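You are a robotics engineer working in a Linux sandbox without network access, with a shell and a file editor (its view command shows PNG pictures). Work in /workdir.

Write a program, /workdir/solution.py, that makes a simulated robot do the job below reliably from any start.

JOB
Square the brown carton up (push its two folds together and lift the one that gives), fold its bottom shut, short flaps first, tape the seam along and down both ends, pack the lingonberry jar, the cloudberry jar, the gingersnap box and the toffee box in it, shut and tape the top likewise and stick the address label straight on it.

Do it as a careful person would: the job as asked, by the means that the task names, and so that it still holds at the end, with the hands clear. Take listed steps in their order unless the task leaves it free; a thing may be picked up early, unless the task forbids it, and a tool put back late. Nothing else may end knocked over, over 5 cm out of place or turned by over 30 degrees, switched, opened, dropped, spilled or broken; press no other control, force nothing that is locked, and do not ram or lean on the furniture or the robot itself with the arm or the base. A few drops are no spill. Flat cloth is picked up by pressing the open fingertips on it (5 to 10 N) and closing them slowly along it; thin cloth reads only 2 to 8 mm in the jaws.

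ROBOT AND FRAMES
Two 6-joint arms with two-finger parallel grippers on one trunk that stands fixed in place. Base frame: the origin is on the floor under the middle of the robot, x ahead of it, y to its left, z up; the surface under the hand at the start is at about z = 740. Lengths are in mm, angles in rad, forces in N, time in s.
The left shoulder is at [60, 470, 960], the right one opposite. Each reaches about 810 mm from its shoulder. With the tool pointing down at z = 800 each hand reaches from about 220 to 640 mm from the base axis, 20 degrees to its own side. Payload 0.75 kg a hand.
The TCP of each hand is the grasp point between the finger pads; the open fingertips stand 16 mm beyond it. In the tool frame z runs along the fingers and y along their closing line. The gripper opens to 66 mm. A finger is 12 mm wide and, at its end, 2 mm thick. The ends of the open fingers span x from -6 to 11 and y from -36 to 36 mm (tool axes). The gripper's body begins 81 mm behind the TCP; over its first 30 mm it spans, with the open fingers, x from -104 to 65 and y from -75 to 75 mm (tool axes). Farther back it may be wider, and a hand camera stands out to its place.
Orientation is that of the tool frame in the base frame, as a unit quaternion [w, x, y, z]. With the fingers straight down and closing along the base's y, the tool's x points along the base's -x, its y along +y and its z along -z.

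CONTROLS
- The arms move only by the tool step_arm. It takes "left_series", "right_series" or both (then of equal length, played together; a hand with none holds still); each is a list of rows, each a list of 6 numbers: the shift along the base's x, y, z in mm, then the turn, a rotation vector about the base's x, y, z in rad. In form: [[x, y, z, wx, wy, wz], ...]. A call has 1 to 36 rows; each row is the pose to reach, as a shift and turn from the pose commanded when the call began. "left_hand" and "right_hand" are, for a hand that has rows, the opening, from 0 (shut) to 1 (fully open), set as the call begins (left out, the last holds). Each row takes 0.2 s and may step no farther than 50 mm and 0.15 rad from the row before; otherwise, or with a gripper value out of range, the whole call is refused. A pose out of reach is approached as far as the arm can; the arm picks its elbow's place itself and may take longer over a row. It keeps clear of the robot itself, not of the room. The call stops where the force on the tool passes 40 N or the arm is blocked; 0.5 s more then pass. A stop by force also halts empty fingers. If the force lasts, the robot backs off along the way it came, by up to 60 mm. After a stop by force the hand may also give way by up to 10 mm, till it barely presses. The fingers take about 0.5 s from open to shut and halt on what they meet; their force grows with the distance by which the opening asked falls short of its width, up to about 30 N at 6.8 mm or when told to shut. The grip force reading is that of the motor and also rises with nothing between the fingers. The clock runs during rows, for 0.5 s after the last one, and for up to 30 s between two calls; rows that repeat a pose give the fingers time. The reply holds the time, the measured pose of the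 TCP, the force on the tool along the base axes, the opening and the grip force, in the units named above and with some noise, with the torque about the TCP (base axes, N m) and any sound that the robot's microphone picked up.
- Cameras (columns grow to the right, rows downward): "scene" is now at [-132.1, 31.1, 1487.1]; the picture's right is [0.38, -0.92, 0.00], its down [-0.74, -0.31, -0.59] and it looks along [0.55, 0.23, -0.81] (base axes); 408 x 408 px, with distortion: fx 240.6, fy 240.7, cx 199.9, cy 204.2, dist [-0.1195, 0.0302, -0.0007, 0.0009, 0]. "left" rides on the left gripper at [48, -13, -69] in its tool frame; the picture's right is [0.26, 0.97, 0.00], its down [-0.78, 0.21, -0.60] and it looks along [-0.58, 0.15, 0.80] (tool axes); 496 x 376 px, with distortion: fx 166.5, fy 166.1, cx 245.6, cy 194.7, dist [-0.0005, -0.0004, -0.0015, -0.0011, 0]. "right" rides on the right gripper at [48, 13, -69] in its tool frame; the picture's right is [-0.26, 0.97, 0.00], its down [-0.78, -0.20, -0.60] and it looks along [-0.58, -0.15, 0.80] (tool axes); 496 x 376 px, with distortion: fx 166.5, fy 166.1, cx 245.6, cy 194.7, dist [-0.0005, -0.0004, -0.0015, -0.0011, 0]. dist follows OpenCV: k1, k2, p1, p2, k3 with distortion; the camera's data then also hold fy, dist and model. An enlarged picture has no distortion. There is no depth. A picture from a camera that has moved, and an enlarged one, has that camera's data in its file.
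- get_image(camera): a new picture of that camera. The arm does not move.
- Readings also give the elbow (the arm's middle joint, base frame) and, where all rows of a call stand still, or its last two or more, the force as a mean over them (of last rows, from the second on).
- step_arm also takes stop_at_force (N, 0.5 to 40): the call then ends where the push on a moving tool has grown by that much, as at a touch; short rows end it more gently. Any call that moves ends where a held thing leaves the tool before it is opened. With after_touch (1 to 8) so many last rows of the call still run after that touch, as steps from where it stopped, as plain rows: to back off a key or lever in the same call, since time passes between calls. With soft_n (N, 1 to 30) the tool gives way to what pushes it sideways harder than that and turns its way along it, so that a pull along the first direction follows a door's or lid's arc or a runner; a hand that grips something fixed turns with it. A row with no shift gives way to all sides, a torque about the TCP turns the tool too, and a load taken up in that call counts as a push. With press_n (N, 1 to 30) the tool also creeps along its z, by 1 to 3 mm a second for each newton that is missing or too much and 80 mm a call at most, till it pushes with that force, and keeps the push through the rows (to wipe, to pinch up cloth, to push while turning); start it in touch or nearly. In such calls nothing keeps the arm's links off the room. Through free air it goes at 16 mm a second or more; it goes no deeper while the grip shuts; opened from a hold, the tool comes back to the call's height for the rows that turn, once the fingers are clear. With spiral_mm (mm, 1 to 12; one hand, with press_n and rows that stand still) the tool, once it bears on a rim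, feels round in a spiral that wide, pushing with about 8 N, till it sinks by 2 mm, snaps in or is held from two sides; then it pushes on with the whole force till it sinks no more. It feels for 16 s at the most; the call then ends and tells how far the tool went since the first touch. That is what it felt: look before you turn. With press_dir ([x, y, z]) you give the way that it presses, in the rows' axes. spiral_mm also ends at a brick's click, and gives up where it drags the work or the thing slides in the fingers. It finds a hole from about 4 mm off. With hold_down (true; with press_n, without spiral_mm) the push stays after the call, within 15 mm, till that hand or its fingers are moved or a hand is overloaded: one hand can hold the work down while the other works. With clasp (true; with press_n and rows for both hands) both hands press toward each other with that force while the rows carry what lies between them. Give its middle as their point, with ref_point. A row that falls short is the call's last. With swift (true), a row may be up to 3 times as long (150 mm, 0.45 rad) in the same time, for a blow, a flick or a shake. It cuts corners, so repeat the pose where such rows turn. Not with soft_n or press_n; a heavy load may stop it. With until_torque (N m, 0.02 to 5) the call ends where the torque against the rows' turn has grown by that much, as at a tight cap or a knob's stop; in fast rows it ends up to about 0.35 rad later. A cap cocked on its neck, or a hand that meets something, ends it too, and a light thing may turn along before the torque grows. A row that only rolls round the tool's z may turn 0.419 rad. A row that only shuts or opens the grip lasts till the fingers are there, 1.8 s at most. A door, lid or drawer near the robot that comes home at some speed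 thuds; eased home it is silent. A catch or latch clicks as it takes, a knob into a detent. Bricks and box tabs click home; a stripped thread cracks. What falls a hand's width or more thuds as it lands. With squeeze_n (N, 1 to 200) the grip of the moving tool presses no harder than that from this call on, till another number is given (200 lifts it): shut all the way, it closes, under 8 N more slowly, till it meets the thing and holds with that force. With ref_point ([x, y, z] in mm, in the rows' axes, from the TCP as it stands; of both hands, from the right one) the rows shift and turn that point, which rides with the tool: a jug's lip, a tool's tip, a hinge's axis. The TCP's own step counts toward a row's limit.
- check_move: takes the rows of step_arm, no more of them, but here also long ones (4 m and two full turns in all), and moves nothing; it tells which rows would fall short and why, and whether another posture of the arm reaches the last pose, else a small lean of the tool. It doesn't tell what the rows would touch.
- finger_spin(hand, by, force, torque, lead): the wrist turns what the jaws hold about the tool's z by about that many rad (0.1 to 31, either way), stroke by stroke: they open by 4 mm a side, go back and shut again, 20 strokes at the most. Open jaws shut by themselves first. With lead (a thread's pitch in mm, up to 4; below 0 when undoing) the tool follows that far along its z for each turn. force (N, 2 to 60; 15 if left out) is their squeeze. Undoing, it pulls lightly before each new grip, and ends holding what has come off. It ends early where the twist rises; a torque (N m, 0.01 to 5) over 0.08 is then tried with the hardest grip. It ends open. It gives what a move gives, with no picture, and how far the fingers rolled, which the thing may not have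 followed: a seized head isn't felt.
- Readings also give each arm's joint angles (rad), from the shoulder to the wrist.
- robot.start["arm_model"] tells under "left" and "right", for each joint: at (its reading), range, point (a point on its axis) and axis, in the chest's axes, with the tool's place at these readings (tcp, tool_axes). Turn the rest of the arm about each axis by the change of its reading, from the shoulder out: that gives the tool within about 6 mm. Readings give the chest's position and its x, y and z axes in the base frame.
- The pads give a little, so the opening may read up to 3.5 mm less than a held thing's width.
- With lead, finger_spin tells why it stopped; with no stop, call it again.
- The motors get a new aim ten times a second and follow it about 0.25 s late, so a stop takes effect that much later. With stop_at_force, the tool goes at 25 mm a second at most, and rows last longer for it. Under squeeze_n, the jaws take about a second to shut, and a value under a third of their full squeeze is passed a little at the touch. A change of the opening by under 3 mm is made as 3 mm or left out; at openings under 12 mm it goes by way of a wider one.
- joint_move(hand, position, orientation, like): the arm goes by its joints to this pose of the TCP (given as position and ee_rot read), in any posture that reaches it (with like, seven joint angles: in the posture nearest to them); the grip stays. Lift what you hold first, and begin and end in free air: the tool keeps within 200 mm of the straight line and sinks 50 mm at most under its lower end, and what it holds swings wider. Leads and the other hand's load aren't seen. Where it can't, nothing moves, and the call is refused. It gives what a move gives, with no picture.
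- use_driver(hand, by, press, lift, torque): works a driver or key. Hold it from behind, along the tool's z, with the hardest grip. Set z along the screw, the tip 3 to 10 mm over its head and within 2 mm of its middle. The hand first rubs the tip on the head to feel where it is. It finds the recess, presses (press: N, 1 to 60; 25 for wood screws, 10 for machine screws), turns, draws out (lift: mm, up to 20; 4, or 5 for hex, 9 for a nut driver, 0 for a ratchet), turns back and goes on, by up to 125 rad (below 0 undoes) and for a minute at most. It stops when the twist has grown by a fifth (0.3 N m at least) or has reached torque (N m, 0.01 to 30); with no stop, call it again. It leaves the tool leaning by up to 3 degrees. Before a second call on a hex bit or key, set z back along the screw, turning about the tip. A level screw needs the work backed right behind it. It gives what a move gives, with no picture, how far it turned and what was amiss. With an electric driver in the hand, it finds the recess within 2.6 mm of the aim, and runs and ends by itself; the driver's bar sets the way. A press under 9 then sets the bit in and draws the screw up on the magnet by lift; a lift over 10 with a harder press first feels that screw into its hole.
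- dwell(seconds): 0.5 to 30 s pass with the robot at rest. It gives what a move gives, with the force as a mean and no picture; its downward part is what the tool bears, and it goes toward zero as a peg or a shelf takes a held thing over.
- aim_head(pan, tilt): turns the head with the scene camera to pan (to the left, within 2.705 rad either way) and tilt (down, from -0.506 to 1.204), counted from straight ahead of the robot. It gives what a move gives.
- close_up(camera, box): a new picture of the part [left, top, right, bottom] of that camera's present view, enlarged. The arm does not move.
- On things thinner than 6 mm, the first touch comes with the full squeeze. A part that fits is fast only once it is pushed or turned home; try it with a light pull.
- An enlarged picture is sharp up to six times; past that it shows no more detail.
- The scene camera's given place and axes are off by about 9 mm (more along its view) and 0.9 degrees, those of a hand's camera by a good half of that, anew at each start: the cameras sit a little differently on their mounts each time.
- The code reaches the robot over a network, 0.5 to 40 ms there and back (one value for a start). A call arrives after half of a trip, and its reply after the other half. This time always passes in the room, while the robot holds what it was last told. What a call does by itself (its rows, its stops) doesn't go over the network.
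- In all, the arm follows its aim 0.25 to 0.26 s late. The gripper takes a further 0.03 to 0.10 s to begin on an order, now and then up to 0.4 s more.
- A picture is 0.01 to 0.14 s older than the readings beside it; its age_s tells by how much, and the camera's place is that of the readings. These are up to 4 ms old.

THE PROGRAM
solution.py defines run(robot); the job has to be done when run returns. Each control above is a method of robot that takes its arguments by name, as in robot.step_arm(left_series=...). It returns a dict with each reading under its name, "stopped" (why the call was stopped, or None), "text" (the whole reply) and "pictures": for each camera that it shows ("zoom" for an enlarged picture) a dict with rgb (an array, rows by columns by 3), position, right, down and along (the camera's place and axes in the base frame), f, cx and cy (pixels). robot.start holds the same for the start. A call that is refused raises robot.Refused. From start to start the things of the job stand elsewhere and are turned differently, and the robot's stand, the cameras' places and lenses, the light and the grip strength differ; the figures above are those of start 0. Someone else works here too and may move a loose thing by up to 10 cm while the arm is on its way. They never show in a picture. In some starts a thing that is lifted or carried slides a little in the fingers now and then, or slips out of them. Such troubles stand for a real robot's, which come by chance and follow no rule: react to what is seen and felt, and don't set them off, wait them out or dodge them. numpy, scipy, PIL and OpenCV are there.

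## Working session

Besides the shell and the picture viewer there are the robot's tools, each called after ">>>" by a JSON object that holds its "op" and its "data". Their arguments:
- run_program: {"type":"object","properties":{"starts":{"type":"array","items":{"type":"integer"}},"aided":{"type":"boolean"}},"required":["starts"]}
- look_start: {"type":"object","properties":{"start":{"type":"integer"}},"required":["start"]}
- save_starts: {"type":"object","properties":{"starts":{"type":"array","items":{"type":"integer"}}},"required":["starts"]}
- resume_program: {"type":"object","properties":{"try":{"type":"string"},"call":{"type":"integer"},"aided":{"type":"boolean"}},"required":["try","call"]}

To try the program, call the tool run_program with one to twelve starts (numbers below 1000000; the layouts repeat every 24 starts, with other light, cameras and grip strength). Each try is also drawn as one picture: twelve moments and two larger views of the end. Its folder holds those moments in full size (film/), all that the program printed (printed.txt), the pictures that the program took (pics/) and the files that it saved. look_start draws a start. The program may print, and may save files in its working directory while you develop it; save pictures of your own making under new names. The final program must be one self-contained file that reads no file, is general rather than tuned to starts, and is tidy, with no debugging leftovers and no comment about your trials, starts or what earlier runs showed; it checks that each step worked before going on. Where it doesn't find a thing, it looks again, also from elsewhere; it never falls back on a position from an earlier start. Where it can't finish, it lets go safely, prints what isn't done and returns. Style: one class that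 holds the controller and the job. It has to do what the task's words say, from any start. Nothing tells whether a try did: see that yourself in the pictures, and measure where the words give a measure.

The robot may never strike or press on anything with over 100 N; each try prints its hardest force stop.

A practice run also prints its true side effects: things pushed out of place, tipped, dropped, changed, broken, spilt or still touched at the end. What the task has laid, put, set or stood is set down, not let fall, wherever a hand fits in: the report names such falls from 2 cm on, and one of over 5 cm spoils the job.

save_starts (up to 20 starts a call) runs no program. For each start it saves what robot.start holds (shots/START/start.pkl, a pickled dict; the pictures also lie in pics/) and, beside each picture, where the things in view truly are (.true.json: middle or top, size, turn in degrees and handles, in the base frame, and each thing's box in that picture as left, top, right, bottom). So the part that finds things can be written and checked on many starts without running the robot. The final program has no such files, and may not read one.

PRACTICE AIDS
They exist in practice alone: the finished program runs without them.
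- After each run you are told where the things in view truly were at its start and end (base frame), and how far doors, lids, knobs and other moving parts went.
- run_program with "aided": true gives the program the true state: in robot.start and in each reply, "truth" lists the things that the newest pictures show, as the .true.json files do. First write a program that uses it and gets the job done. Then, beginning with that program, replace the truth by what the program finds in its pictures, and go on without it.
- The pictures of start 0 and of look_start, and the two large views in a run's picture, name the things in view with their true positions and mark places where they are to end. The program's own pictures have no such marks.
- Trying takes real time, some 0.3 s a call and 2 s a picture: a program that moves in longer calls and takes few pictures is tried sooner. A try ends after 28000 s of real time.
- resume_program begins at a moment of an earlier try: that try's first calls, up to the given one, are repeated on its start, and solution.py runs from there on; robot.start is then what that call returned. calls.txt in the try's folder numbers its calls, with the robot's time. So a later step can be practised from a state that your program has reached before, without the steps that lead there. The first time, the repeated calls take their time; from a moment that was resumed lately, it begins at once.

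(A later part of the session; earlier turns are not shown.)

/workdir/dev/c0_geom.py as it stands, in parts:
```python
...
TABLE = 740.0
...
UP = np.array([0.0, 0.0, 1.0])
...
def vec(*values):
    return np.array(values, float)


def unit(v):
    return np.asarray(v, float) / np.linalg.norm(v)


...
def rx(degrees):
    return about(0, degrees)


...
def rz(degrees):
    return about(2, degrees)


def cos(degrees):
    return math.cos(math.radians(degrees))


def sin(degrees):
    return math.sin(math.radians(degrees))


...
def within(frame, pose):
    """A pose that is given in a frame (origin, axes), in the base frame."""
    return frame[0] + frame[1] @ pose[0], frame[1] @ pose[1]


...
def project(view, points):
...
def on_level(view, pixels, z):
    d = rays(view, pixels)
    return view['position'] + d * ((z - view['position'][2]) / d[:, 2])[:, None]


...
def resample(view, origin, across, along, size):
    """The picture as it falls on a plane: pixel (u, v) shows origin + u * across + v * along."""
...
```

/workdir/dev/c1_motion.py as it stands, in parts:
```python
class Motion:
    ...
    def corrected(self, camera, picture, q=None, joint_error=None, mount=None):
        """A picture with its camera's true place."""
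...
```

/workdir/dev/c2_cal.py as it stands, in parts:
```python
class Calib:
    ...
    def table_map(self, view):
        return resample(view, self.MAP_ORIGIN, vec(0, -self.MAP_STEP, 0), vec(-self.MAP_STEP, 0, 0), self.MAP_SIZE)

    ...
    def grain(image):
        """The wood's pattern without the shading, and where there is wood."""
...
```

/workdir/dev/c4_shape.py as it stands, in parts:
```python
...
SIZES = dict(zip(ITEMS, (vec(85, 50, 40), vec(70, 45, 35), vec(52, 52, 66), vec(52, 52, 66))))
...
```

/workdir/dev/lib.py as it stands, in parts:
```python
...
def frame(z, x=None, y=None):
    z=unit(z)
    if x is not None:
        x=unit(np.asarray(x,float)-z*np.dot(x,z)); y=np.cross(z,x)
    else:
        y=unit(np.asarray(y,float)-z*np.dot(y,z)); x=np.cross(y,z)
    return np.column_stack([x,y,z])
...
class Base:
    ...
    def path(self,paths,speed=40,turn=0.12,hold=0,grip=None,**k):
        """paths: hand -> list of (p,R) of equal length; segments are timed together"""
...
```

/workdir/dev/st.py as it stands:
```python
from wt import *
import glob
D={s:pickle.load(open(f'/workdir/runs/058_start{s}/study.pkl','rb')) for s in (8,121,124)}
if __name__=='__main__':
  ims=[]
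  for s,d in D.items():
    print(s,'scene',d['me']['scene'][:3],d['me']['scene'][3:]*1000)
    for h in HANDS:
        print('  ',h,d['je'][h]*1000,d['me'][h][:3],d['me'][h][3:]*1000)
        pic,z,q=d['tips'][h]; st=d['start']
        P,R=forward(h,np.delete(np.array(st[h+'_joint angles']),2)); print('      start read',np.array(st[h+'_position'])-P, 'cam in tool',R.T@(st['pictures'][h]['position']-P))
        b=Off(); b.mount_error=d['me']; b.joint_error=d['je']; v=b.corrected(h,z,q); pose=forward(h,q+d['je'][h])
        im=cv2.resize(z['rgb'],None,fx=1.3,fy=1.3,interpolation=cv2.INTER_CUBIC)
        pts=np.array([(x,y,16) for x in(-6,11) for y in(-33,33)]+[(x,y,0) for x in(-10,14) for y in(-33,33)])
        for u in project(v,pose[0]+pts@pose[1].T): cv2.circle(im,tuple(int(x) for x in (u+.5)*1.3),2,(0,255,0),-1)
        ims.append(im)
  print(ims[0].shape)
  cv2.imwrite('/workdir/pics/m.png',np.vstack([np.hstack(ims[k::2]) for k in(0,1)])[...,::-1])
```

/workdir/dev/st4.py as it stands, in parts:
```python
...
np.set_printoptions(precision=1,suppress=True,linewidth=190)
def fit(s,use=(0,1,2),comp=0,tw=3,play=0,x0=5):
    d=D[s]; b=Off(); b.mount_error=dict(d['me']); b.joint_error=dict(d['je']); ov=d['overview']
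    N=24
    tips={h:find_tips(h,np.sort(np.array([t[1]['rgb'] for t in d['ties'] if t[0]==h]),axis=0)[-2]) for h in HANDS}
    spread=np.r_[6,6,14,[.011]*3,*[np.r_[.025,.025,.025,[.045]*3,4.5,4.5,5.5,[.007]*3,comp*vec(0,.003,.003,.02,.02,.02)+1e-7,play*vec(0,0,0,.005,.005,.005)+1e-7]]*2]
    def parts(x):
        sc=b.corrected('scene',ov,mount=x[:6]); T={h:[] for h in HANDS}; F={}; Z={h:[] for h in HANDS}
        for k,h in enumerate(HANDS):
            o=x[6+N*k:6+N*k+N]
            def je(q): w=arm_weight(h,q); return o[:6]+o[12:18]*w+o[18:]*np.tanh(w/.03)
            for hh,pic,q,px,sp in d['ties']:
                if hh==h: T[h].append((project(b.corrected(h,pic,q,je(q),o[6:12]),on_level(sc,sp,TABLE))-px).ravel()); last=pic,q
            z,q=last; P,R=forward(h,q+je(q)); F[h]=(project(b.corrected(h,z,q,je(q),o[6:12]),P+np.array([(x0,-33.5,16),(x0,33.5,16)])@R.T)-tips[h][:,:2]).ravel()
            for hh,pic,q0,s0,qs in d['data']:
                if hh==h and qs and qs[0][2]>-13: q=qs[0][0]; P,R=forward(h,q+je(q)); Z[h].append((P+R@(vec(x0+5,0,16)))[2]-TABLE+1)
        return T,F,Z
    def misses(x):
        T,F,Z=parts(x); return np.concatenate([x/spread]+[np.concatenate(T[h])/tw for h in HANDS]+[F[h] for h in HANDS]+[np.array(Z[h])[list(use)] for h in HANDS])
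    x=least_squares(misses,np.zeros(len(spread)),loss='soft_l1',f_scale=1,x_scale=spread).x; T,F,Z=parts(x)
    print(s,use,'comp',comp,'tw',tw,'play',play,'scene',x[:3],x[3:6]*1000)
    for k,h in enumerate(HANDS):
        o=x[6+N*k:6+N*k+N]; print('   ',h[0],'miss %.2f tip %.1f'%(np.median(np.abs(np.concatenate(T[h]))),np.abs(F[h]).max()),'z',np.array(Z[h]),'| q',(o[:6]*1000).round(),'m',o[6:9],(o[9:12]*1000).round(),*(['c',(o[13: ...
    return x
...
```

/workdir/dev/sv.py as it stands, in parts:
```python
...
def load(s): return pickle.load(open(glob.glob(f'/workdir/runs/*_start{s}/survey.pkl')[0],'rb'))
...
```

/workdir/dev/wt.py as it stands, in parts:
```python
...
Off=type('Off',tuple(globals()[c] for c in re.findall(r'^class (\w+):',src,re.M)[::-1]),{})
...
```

```bash
cd /workdir/dev; python3 - <<'E'
s=open('st4.py').read()
s=s.replace("def fit(s,use=(0,1,2),comp=0,tw=3,play=0,x0=5):","def fit(s,use=(),qs=.003,tw=2,x0=5,z0=16,comp=0,play=0):").replace("[.025,.025,.025,","[qs,qs,qs,").replace("np.r_[.025,.025,.025,","np.r_[qs,qs,qs,")
s=s.replace("    N=24\n","""    N=24; c=d['truth']['carton']; fl=vec(*c['centre']),rz(c['yaw']); sc0=b.corrected('scene',ov); ties=[]
    for t in d['ties']:
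        L=(on_level(sc0,t[4],750)-fl[0])@fl[1]; dd=np.maximum(np.abs(L[:,0]-70)-170,np.abs(L[:,1])-121); keep=(np.abs(dd)>22)
        if keep.sum()>8: ties.append((*t[:3],t[3][keep],t[4][keep],np.where(dd<0,747.2+5.5*np.clip((L[:,0]+100)/140,0,1),740)[keep]))
""").replace("for hh,pic,q,px,sp in d['ties']:","for hh,pic,q,px,sp,H in ties:").replace("sp,TABLE)","sp,H)").replace("(x0,-33.5,16),(x0,33.5,16)","(x0,-33.5,z0),(x0,33.5,z0)").replace("'comp',comp,'tw',tw,'play',play","qs,tw,x0,z0").replace("vec(x0+5,0,16)","vec(10.5,0,16)").replace("-TABLE+1","-TABLE")
open('st4.py','w').write(s)
E
OMP_NUM_THREADS=1 python3 st4.py "[((),.02),((),.003),((),.001,2,4,17)]"
```

```text
8 () 0.02 2 5 16 scene [  3.2  -5.8 -24.2] [3.9 2.4 0.3]
    l miss 0.27 tip 0.6 z [-0.3  0.4  0.3  0.6 -0.9  0.1] | q [-14. -12.  15.  -0.   3.   4.] m [3.1 5.3 1.3] [-8. -1.  1.]
    r miss 0.29 tip 1.7 z [-0.9 -1.7  0.5 -1.6 -1.4] | q [ 37.  11. -15. -58. -37. -28.] m [-6.6 -2.3 -2.5] [-4. -2.  1.]
8 () 0.003 2 5 16 scene [  7.3  -5.4 -24.2] [4.2 2.  4.9]
    l miss 0.31 tip 1.2 z [-2.  -1.2 -1.1 -1.2 -1.7 -1.2] | q [-10.  -3.   5.   0.   5.   4.] m [3.5 5.1 0.5] [-8. -2.  1.]
    r miss 0.30 tip 2.7 z [ 0.3 -0.2  2.6 -0.6  0.8] | q [ 32.   0.  -1. -58. -42. -29.] m [-7.1 -2.  -1.7] [-3. -1.  1.]
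8 () 0.001 2 4 17 scene [  9.8  -4.6 -25.7] [5.1 3.  7.9]
    l miss 0.38 tip 2.0 z [-2.4 -1.3 -1.3 -1.4 -1.9 -1.4] | q [-5. -0.  0.  1.  5.  5.] m [3.1 4.8 0.4] [-9. -1.  1.]
    r miss 0.34 tip 0.9 z [ 0.1 -0.5  2.1 -0.2  0.4] | q [ 26.  -0.  -0. -60. -39. -29.] m [-7.4 -2.5 -2.6] [-5. -1.  1.]
121 () 0.02 2 5 16 scene [  8.8  -6.2 -18.1] [-2.  18.   7.3]
    l miss 0.24 tip 2.0 z [-0.3 -0.9 -1.2 -1.  -1.  -1.7] | q [15.  4. -8. -1.  3. -0.] m [ 0.8 -1.6  5.5] [ -1. -11.  -0.]
    r miss 0.37 tip 2.2 z [0.3 0.1 4.5 3.4 3.1 2.1] | q [  5.   4.  -1. -66.  66.  22.] m [-4.9 -1.7 -0.4] [-4. -1.  1.]
121 () 0.003 2 5 16 scene [  7.7  -5.7 -18.9] [-1.6 18.6  6.4]
    l miss 0.23 tip 2.3 z [ 0.4 -0.3 -0.4 -0.2 -0.2 -0.8] | q [15. -0. -4. -0.  2. -0.] m [ 0.7 -1.5  5.8] [ -1. -11.  -0.]
    r miss 0.40 tip 2.4 z [1.5 1.1 5.5 4.4 4.1 3.1] | q [  5.   2.   0. -66.  66.  22.] m [-5.  -1.6 -0.3] [-4. -0.  1.]
121 () 0.001 2 4 17 scene [  6.5  -6.2 -19.7] [-1.7 19.3  5.3]
    l miss 0.22 tip 1.3 z [ 0.5 -0.3 -0.3 -0.2 -0.2 -0.7] | q [13. -1. -3. -0.  2. -1.] m [ 0.4 -1.7  5.6] [ -1. -10.   0.]
    r miss 0.40 tip 1.3 z [2.7 2.1 6.6 5.5 5.2 4.2] | q [  5.   0.   0. -67.  66.  21.] m [-5.5 -1.7 -0.3] [-5.  2.  1.]
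124 () 0.02 2 5 16 scene [  5.8 -10.8  -1.6] [ 1.7 -1.7 10.6]
    l miss 0.25 tip 2.4 z [-1.2  0.8 -0.1  0.9 -1.1 -1.7 -1.1] | q [ 2.  3. -4. -6. -1. 14.] m [  9.5  -1.9 -11.7] [-7. -1. -1.]
    r miss 0.21 tip 1.9 z [-0.2  0.   0.4  0.2  1.3  1.5 -0.2] | q [ 1. -2. -0. -6.  0.  7.] m [-2.9 -0.2 -3.9] [ 9. -5. -0.]
124 () 0.003 2 5 16 scene [  5.7 -10.8  -1.8] [ 1.5 -1.9 10. ]
    l miss 0.26 tip 2.4 z [-0.6  1.2  0.4  1.4 -0.9 -1.2 -0.7] | q [ 1.  0. -2. -6. -2. 14.] m [  9.4  -1.9 -11.5] [-7. -1. -1.]
    r miss 0.21 tip 1.8 z [-0.4 -0.1  0.3  0.1  1.2  1.4 -0.3] | q [ 2. -1. -1. -6.  0.  7.] m [-2.9 -0.2 -4. ] [ 9. -5. -0.]
124 () 0.001 2 4 17 scene [  6.1 -11.1  -2. ] [ 1.1 -2.3 10.1]
    l miss 0.26 tip 1.7 z [-0.5  1.3  0.5  1.5 -0.8 -1.1 -0.6] | q [ 1. -0. -1. -6. -2. 14.] m [  9.2  -2.  -11.5] [-8. -0. -0.]
    r miss 0.22 tip 0.6 z [-0.6 -0.2  0.1 -0.1  1.   1.2 -0.5] | q [ 2. -1. -1. -6.  0.  6.] m [-3.3 -0.3 -4.2] [ 8. -4. -0.]
```

```bash
cd /workdir/dev; cat sv.py; python3 - <<'E'
import pickle,glob
f=sorted(glob.glob('/workdir/runs/*/survey.pkl')); print(len(f),[x.split('/')[3] for x in f])
d=pickle.load(open(f[0],'rb')); print({k:type(v) for k,v in d.items()})
E
cat > /tmp/a.py <<'E'
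import sys; sys.path.insert(0,'/workdir/dev')
from wt import *
b=Off(); ims=[]
for s in (121,125):
    d=pickle.load(open(f'/workdir/runs/059_start{s}/study.pkl','rb'))
    mosaic=b.table_map(d['overview'])
    for t in d['tiles']:
        part=b.table_map(t); seen=cv2.erode(part.max(axis=2),np.ones((5,5),np.uint8))>0; mosaic[seen]=part[seen]
    ims.append(mosaic)
cv2.imwrite('/workdir/pics/m.png',np.vstack(ims)[...,::-1])
E
python3 /tmp/a.py
```

```text
import pickle,glob,sys
from c0_geom import *
def load(s): return pickle.load(open(glob.glob(f'/workdir/runs/*_start{s}/survey.pkl')[0],'rb'))
if __name__=='__main__':
    ims=[]
    for s in range(int(sys.argv[1]),int(sys.argv[1])+12):
        d=load(s); m=np.zeros((260,520,3),np.uint8)
        for v in [d['ov']]+d['tiles']:
            p=resample(v,vec(900,700,TABLE),vec(0,-3,0),vec(-3,0,0),(520,260)); k=cv2.erode(p.max(2),np.ones((3,3)))>0; m[k]=p[k]
        ims.append(m); T=d['truth']
        print(s,d['tiles'][0]['rgb'].shape,[(k,T[k].get('centre'),T[k].get('yaw'),T[k].get('size')) for k in T if 'leaf' in k or 'tub' in k])
    cv2.imwrite('/workdir/pics/m.png',np.vstack([np.hstack(ims[r*3:r*3+3]) for r in range(4)])[...,::-1])
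24 ['047_start100', '047_start101', '047_start102', '047_start103', '047_start104', '047_start105', '047_start106', '047_start107', '047_start96', '047_start97', '047_start98', '047_start99', '048_start108', '048_start109', '048_start110', '048_start111', '048_start112', '048_start113', '048_start114', '048_start115', '048_start116', '048_start117', '048_start118', '048_start119']
{'ov': <class 'dict'>, 'tiles': <class 'list'>, 'truth': <class 'dict'>}
```

View /workdir/pics/m.png

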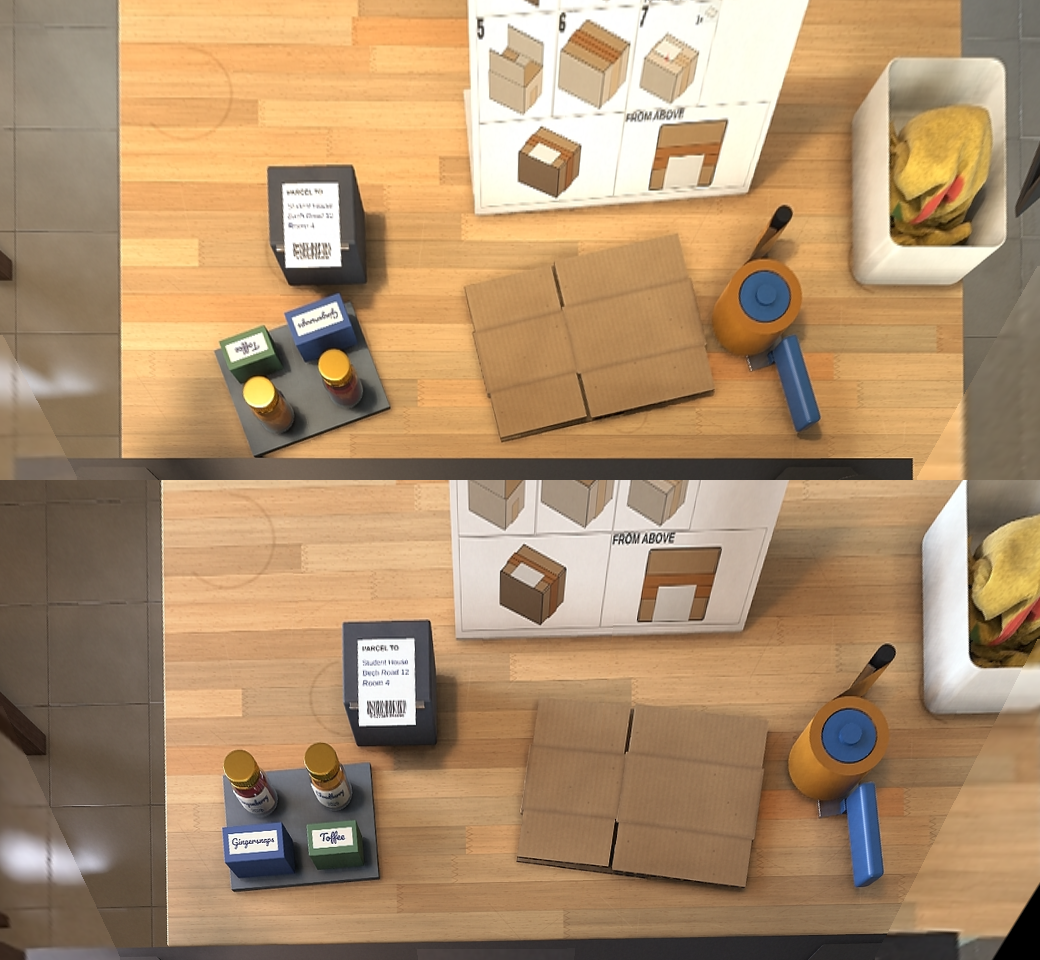

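```bash
cd /workdir/dev; cat > /tmp/a.py <<'E'
import sys; sys.path.insert(0,'/workdir/dev')
from wt import *
b=Off(); ims=[]
for s in (124,126):
    d=pickle.load(open(f'/workdir/runs/059_start{s}/study.pkl','rb')); b.mount_error=d['me']; b.joint_error=d['je']; T=d['truth']
    for name in('blue tape gun','address label'):
        P=vec(*T[name]['centre']); c=[]
        for h,pic,q,*_ in d['data']+d['ties']:
            v=b.corrected(h,pic,q); r=P-v['position']; c.append((np.linalg.norm(r)/max(.01,unit(r)@v['along'])**1.5,len(c),v))
        for _,_,v in sorted(c)[:(3 if 'gun' in name else 1)]:
            a=unit(P-v['position']); rt=unit(np.cross(a,UP)); dn=np.cross(a,rt); k=(.9 if 'gun' in name else .6)
            ims.append(resample(v,P-180*k*rt-180*k*dn,k*rt,k*dn,(360,360)))
cv2.imwrite('/workdir/pics/m.png',np.vstack([np.hstack(ims[:4]),np.hstack(ims[4:])])[...,::-1])
print(T['blue tape gun'],T['address label'],T.get('label feeder'),T['lingonberry jar'])
E
python3 /tmp/a.py
```

```text
{'name': 'blue tape gun', 'centre': [453.0, -546.0, 769.0], 'size': [307.0, 125.0, 58.0], 'yaw': 10.0, 'tilt': 0, 'foot_top_z': [740.0, 798.0], 'handles': [[364.0, -579.0, 769.0]]} {'name': 'address label', 'centre': [517.0, 141.0, 815.0], 'size': [76.0, 114.0, 0.0], 'yaw': -111.0, 'tilt': 0, 'foot_top_z': [814.0, 816.0]} {'name': 'label feeder', 'centre': [542.0, 131.0, 777.0], 'size': [120.0, 118.0, 75.0], 'yaw': -111.0, 'tilt': 0, 'foot_top_z': [740.0, 815.0]} {'name': 'lingonberry jar', 'centre': [379.0, 193.0, 781.0], 'size': [52.0, 52.0, 66.0], 'yaw': -87.0, 'tilt': 0, 'foot_top_z': [748.0, 814.0]}
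```

View /workdir/pics/m.png

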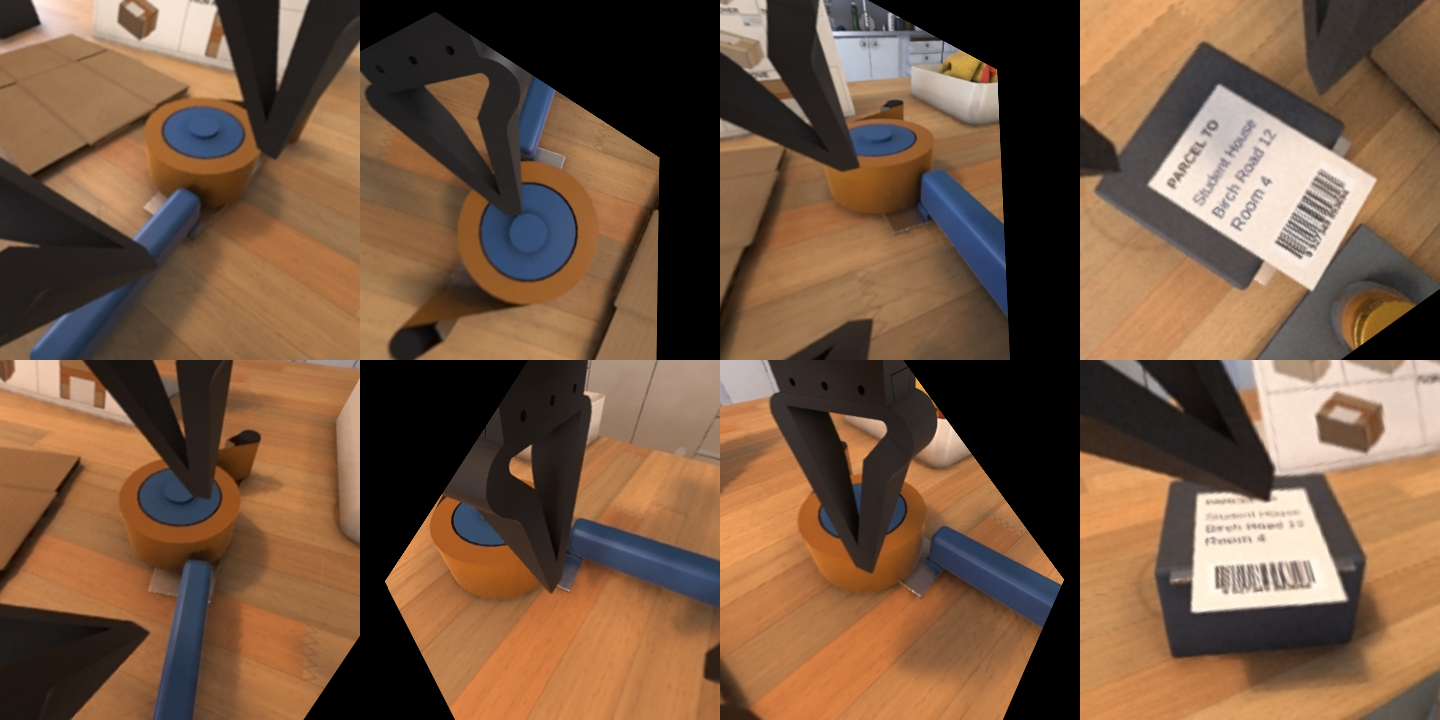

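```bash
cd /workdir/dev; cat > c6_see.py <<'E'

# Colours as logarithms beside the table's wood: lightness, red over green and green over blue, and how far they may stray.
HUES = {'card': ((-0.15, 0.0, -0.05), (0.4, 0.08, 0.16)), 'blue': ((-0.4, -0.7, -0.95), (0.7, 0.3, 0.4)),
        'green': ((-0.4, -0.55, -0.05), (0.6, 0.2, 0.3)), 'gold': ((-0.2, -0.05, 0.8), (0.8, 0.15, 0.5)),
        'white': ((0.4, -0.27, -0.35), (0.3, 0.15, 0.25)), 'dark': ((-0.7, -0.32, -0.5), (0.5, 0.15, 0.25)),
        'tape': ((-0.4, 0.17, 0.55), (0.6, 0.15, 0.35))}


def polyline(*corners, step=12.0):
    """Points along edges, each with the edge's direction."""
    lines = []
    for a, b in zip(np.array(corners, float), np.array(corners[1:], float)):
        count = math.ceil(np.linalg.norm(b - a) / step)
        lines += [np.r_[a + (b - a) * (k + 0.5) / count, unit(b - a)] for k in range(count)]
    return np.array(lines)


def rectangle(x0, y0, x1, y1, z, step=12.0):
    return polyline((x0, y0, z), (x1, y0, z), (x1, y1, z), (x0, y1, z), (x0, y0, z), step=step)


def circle(x, y, z, radius, count=20):
    return np.array([(x + radius * cos(a), y + radius * sin(a), z, -sin(a), cos(a), 0) for a in np.arange(count) * 360 / count])


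def box_edges(box, step):
    middle, axes, (x, y, z) = box
    edges = np.concatenate([rectangle(-x, -y, x, y, -z, step), rectangle(-x, -y, x, y, z, step)]
                           + [polyline((u, v, -z), (u, v, z), step=step) for u in (-x, x) for v in (-y, y)])
    return moved((middle, axes), edges)


def moved(frame, edges):
    return np.hstack([frame[0] + edges[:, :3] @ frame[1].T, edges[:, 3:] @ frame[1].T])


def hidden(eye, points, boxes):
    """Which points lie behind boxes, seen from the eye."""
    behind = np.zeros(len(points), bool)
    for middle, axes, half in boxes:
        start, way = (eye - middle) @ axes, (points - eye) @ axes + 1e-9
        a, b = (-half - start) / way, (half - start) / way
        enter, leave = np.minimum(a, b).max(axis=1), np.minimum(np.maximum(a, b).min(axis=1), 1)
        behind |= (leave - np.maximum(enter, 0)) * np.linalg.norm(way, axis=1) > 1.0
    return behind


def marks_of(name):
    """How a thing looks from above, in its own frame: its edges, and spots by their hue."""
    if 'jar' in name:
        return circle(0, 0, 33, 25.5), {'gold': np.r_[circle(0, 0, 33, 18, 8), circle(0, 0, 33, 7, 3)]}
    if 'box' in name:
        x, y, z = SIZES[name] / 2
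        return (np.r_[rectangle(-x, -y, x, y, z, 9), rectangle(-0.84 * x, -0.72 * y, 0.84 * x, 0.72 * y, z, 16)],
                {'blue' if 'ginger' in name else 'green': rectangle(-0.92 * x, -0.86 * y, 0.92 * x, 0.86 * y, z, 14)})
    if name == 'preserve board':
        return rectangle(-110, -85, 110, 85, 4, 16), {'dark': rectangle(-103, -78, 103, 78, 4, 30)}
    if name == 'label':
        return (np.r_[rectangle(-38, -57, 38, 57, 0), polyline((-60, -30, 0), (-60, 85, 0), (60, 85, 0), (60, -30, 0), step=18)],
                {'white': rectangle(-34, -53, 34, 53, 0, 30), 'dark': polyline((-50, -25, 0), (-50, 72, 0), (50, 72, 0), (50, -25, 0), step=25)})
    if name == 'gun':
        return (np.r_[circle(40, 8.5, 25, 54), circle(40, 8.5, 26, 35), polyline((-150, -29, 15), (-20, -29, 15)), polyline((-150, -7, 15), (-20, -7, 15))],
                {'tape': circle(40, 8.5, 25, 45, 10), 'blue': np.r_[circle(40, 8.5, 26, 24, 6), polyline((-150, -18, 18), (-20, -18, 18), step=15)]})
    if name == 'leaflet':
        back = rx(75)
        return (moved((np.zeros(3), back), polyline((-210, 120, 0), (-210, 0, 0), (210, 0, 0), (210, 120, 0), step=20)),
                {'white': moved((np.zeros(3), back), polyline((-190, 110, 0), (-190, 22, 0), (190, 22, 0), (190, 110, 0), step=30))})
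    slots = [polyline((x, s * 55, 12), (x, s * 120, 12), step=9) for x in (37.5, 42.5) for s in (1, -1)]
    return (np.concatenate([polyline((40, 119, 12), (-98, 119, 7), (-98, -119, 7), (40, -119, 12), (238, -119, 12), (238, 119, 12), (40, 119, 12), step=16), *slots]),
            {'card': np.r_[rectangle(-85, -105, 225, 105, 10, 60), rectangle(-30, -25, 170, 25, 10, 70)]})


class Sight:
    # ----------------------------------------------------------------- sight

    def prepared(self, view, camera='scene'):
        """A view without distortion, with its colours beside the wood's and with the directions of its edges."""
        rgb = view['rgb']
        if 'dist' in view:
            matrix = np.array([[view['f'], 0, view['cx']], [0, view['fy'], view['cy']], [0, 0, 1]])
            rgb = cv2.undistort(rgb, matrix, np.array(view['dist'], float))
        colours = ((np.log(rgb + np.float32(10)) - self.wood[camera]) @ np.array([[1 / 3, 1, 0], [1 / 3, -1, 1], [1 / 3, 0, -1]])).astype(np.float32)
        smooth = cv2.GaussianBlur(colours, (0, 0), 0.9)
        gx, gy = (cv2.Sobel(smooth, -1, *order) * np.float32((1, 1.6, 1)) / 8 for order in ((1, 0), (0, 1)))
        xx, yy, xy = (gx * gx).sum(axis=2), (gy * gy).sum(axis=2), (gx * gy).sum(axis=2)
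        edges = np.dstack([yy - xx, -2 * xy]) / (cv2.GaussianBlur(xx + yy, (0, 0), 2) + 0.02**2)[..., None]
        return {**{k: v for k, v in view.items() if k != 'dist'}, 'rgb': rgb, 'colours': smooth, 'edges': edges / 2, 'layers': {}}

    @staticmethod
    def layer(view, name, blur):
        """The view's edges, or its likeness to a hue, blurred by so many pixels."""
        blur = 1.4 ** round(math.log(max(blur, 0.5), 1.4))
        if (name, blur) not in view['layers']:
            if name == 'edges':
                plain = view['edges'] * math.hypot(1, blur / 1.3)
            else:
                plain = np.exp(-0.5 * (((view['colours'] - HUES[name][0]) / HUES[name][1])**2).sum(axis=2)).astype(np.float32)
            view['layers'][name, blur] = cv2.GaussianBlur(plain, (0, 0), blur)
        return view['layers'][name, blur]

    def likeness(self, view, marks, origins, axes, coarse=0.0):
        """How well marks that are placed at each of the frames fit the view: about 1 at best, and 0 by chance."""
        camera = np.array([view['f'] * view['right'] + view['cx'] * view['along'],
                           view.get('fy', view['f']) * view['down'] + view['cy'] * view['along'], view['along']])
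        turned, shift = (camera @ axes).astype(np.float32), ((origins - view['position']) @ camera.T).astype(np.float32)[..., None]
        blur = 0.45 * coarse * view['f'] / np.median(shift[:, 2])

        def read(name, points, blur):
            u, v, w = np.moveaxis(turned @ points[:, :3].T.astype(np.float32) + shift, 1, 0)
            w = np.maximum(w, 1)
            u, v = u / w, v / w
            return u, v, cv2.remap(self.layer(view, name, blur), u, v, cv2.INTER_LINEAR)

        edges, spots = marks
        u, v, seen = read('edges', edges, blur)
        du, dv, dw = np.moveaxis(turned @ edges[:, 3:].T.astype(np.float32), 1, 0)
        du, dv = du - u * dw, dv - v * dw
        score = np.clip((seen[..., 0] * (du * du - dv * dv) + seen[..., 1] * 2 * du * dv) / (du * du + dv * dv + 1e-6), -0.2, 1).mean(axis=1)
        if not spots:
            return score
        return 0.5 * score + 0.5 * np.mean([read(hue, points, blur / 3)[2].mean(axis=1) for hue, points in spots.items()], axis=0)

    def align(self, sights, frame, reach, swing):
        """Shift a frame in its plane by up to `reach` and turn it by up to `swing` degrees, till the marks of each
        (view, marks) fit best: the score and the frame."""
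        radius = max(np.linalg.norm(marks[0][:, :2], axis=1).max() for _, marks in sights)
        step = min(np.clip(radius / 9, 6, 16), max(np.max(reach) / 8, 3))
        steps = vec(step, step, math.degrees(step / radius) * (swing > 0))
        limits = np.r_[np.broadcast_to(reach, 2), swing]
        moves = np.stack(np.meshgrid(*[np.linspace(-m, m, 1 + 2 * math.ceil(m / max(s, 1e-6))) for m, s in zip(limits, steps)]), -1).reshape(-1, 3)
        around = np.array(list(itertools.product((-1, 0, 1), repeat=3)))
        for keep in (150, 60, 25, 10, 4, 2, 1):
            scores = np.concatenate([np.mean([self.likeness(view, marks, frame[0] + part[:, :2] @ frame[1][:, :2].T, frame[1] @ rz(part[:, 2]), steps[0])
                                              for view, marks in sights], axis=0) for part in np.array_split(moves, 1 + len(moves) // 4000)])
            best = np.argsort(-scores)[:keep]
            score, move = scores[best[0]], moves[best[0]]
            steps = steps / 2
            moves = np.unique((moves[best, None] + around * steps).reshape(-1, 3).round(3), axis=0)
        return float(score), within(frame, (vec(*move[:2], 0), rz(move[2])))

    def chart(self, views):
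        """Pictures that were taken from one place, put together as the view of a camera that looks straight down."""
        rgb = np.zeros(self.MAP_SIZE[::-1] + (3,), np.uint8)
        for view in views:
            part = self.table_map(view)
            seen = cv2.erode(part.max(axis=2), np.ones((5, 5), np.uint8)) > 0
            rgb[seen] = part[seen]
        eye = views[0]['position']
        row, column, height = (self.MAP_ORIGIN - eye) / self.MAP_STEP
        return {'rgb': rgb, 'position': eye, 'right': vec(0, -1, 0), 'down': vec(-1, 0, 0), 'along': -UP, 'f': -height, 'cx': column, 'cy': row}

    def wood_colour(self, rgb):
        return np.median(np.log(rgb[self.grain(rgb)[1] > 0] + np.float32(10)), axis=0)
E
cat > v1.py <<'E'
from wt import *
import sv,time
LEVEL={'carton':740,'gun':769,'label':815,'preserve board':744,'gingersnap box':768,'toffee box':765.5,'lingonberry jar':781,'leaflet':740}
def draw(im,view,marks,frame,col=(0,255,0)):
    for u in project(view,moved(frame,marks[0])[:,:3]): cv2.circle(im,(int(u[0]+.5),int(u[1]+.5)),1,col,-1)
if __name__=='__main__':
    b=Off(); ims=[]; C={}
    for s in eval(sys.argv[1]):
        d=sv.load(s); v=b.chart([d['ov']]+d['tiles']); b.wood={'scene':b.wood_colour(v['rgb'][150:430,150:900])}; v=b.prepared(v); im=v['rgb'].copy(); out=[]; t=time.time()
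        for name,z in LEVEL.items():
            m=marks_of(name); yaw,sw={'carton':(-90,45),'gun':(0,50),'label':(-90,50),'lingonberry jar':(0,0),'leaflet':(-90,40)}.get(name,(0,90))
            sc,f=b.align([(v,m)],(vec(470 if name!='leaflet' else 650,-80,z),rz(yaw)),(270,660) if yaw==0 else (660,270),sw)
            draw(im,v,m,f); out.append('%s %.2f'%(name[:3],sc))
            for hue,p in m[1].items():
                u=project(v,moved(f,p)[:,:3]).round().astype(int).clip(0,(1039,479)); C.setdefault((name,hue),[]).append(np.median(v['colours'][u[:,1],u[:,0]],axis=0))
        print(s,*out,'%.0fs'%(time.time()-t),np.exp(b.wood['scene']).round()); ims.append(cv2.resize(im[60:,130:],None,fx=.55,fy=.55,interpolation=cv2.INTER_AREA))
    np.set_printoptions(precision=2)
    for k,c in C.items(): print(k,np.median(c,0),np.min(c,0),np.max(c,0))
    ims+=[0*ims[0]]*(-len(ims)%3)
    cv2.imwrite('/workdir/pics/m.png',np.vstack([np.hstack(ims[r:r+3]) for r in range(0,len(ims),3)])[...,::-1])
E
OMP_NUM_THREADS=1 python3 v1.py "range(96,108)"
```

```text
96 car 0.72 gun 0.73 lab 0.69 pre 0.38 gin 0.64 tof 0.71 lin 0.58 lea 0.77 2s [180. 129.  87.]
97 car 0.66 gun 0.76 lab 0.62 pre 0.56 gin 0.69 tof 0.72 lin 0.64 lea 0.62 2s [169. 120.  82.]
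98 car 0.71 gun 0.83 lab 0.68 pre 0.56 gin 0.63 tof 0.79 lin 0.60 lea 0.62 2s [172. 133.  94.]
99 car 0.70 gun 0.67 lab 0.68 pre 0.56 gin 0.65 tof 0.81 lin 0.61 lea 0.60 2s [168. 127.  86.]
100 car 0.74 gun 0.79 lab 0.65 pre 0.53 gin 0.64 tof 0.76 lin 0.61 lea 0.69 2s [103.  76.  55.]
101 car 0.70 gun 0.79 lab 0.72 pre 0.55 gin 0.65 tof 0.79 lin 0.62 lea 0.68 2s [154. 111.  77.]
102 car 0.67 gun 0.83 lab 0.65 pre 0.59 gin 0.64 tof 0.82 lin 0.61 lea 0.67 2s [152. 110.  77.]
103 car 0.67 gun 0.81 lab 0.78 pre 0.54 gin 0.69 tof 0.82 lin 0.62 lea 0.75 2s [162. 117.  76.]
104 car 0.72 gun 0.74 lab 0.76 pre 0.49 gin 0.72 tof 0.75 lin 0.59 lea 0.71 2s [197. 148. 101.]
105 car 0.71 gun 0.80 lab 0.73 pre 0.60 gin 0.68 tof 0.76 lin 0.62 lea 0.77 2s [188. 141.  91.]
106 car 0.72 gun 0.80 lab 0.68 pre 0.46 gin 0.58 tof 0.78 lin 0.58 lea 0.60 2s [132.  96.  68.]
107 car 0.63 gun 0.80 lab 0.69 pre 0.45 gin 0.52 tof 0.70 lin 0.59 lea 0.72 2s [171. 129.  90.]
('carton', 'card') [-0.12 -0.01 -0.03] [-0.23 -0.04 -0.04] [-0.03  0.   -0.01]
('gun', 'tape') [-0.38  0.18  0.4 ] [-0.46  0.16  0.28] [-0.29  0.19  0.53]
('gun', 'blue') [-0.45 -0.66 -0.73] [-0.57 -0.72 -0.76] [-0.38 -0.62 -0.69]
('label', 'white') [ 0.69 -0.25 -0.34] [ 0.6  -0.34 -0.38] [ 0.79 -0.21 -0.3 ]
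('label', 'dark') [-0.38 -0.27 -0.4 ] [-0.45 -0.3  -0.43] [-0.26 -0.24 -0.39]
('preserve board', 'dark') [-0.25 -0.29 -0.38] [-0.38 -0.32 -0.4 ] [-0.1  -0.13 -0.22]
('gingersnap box', 'blue') [-0.2  -0.47 -0.74] [-0.32 -0.52 -0.78] [-0.08 -0.4  -0.69]
('toffee box', 'green') [-0.21 -0.5  -0.12] [-0.48 -0.51 -0.21] [ 0.01 -0.44 -0.09]
('lingonberry jar', 'gold') [-0.25  0.04  0.57] [-0.49  0.    0.51] [-0.11  0.06  0.61]
('leaflet', 'white') [ 0.47 -0.21 -0.29] [ 0.28 -0.3  -0.35] [ 0.74 -0.17 -0.21]
```

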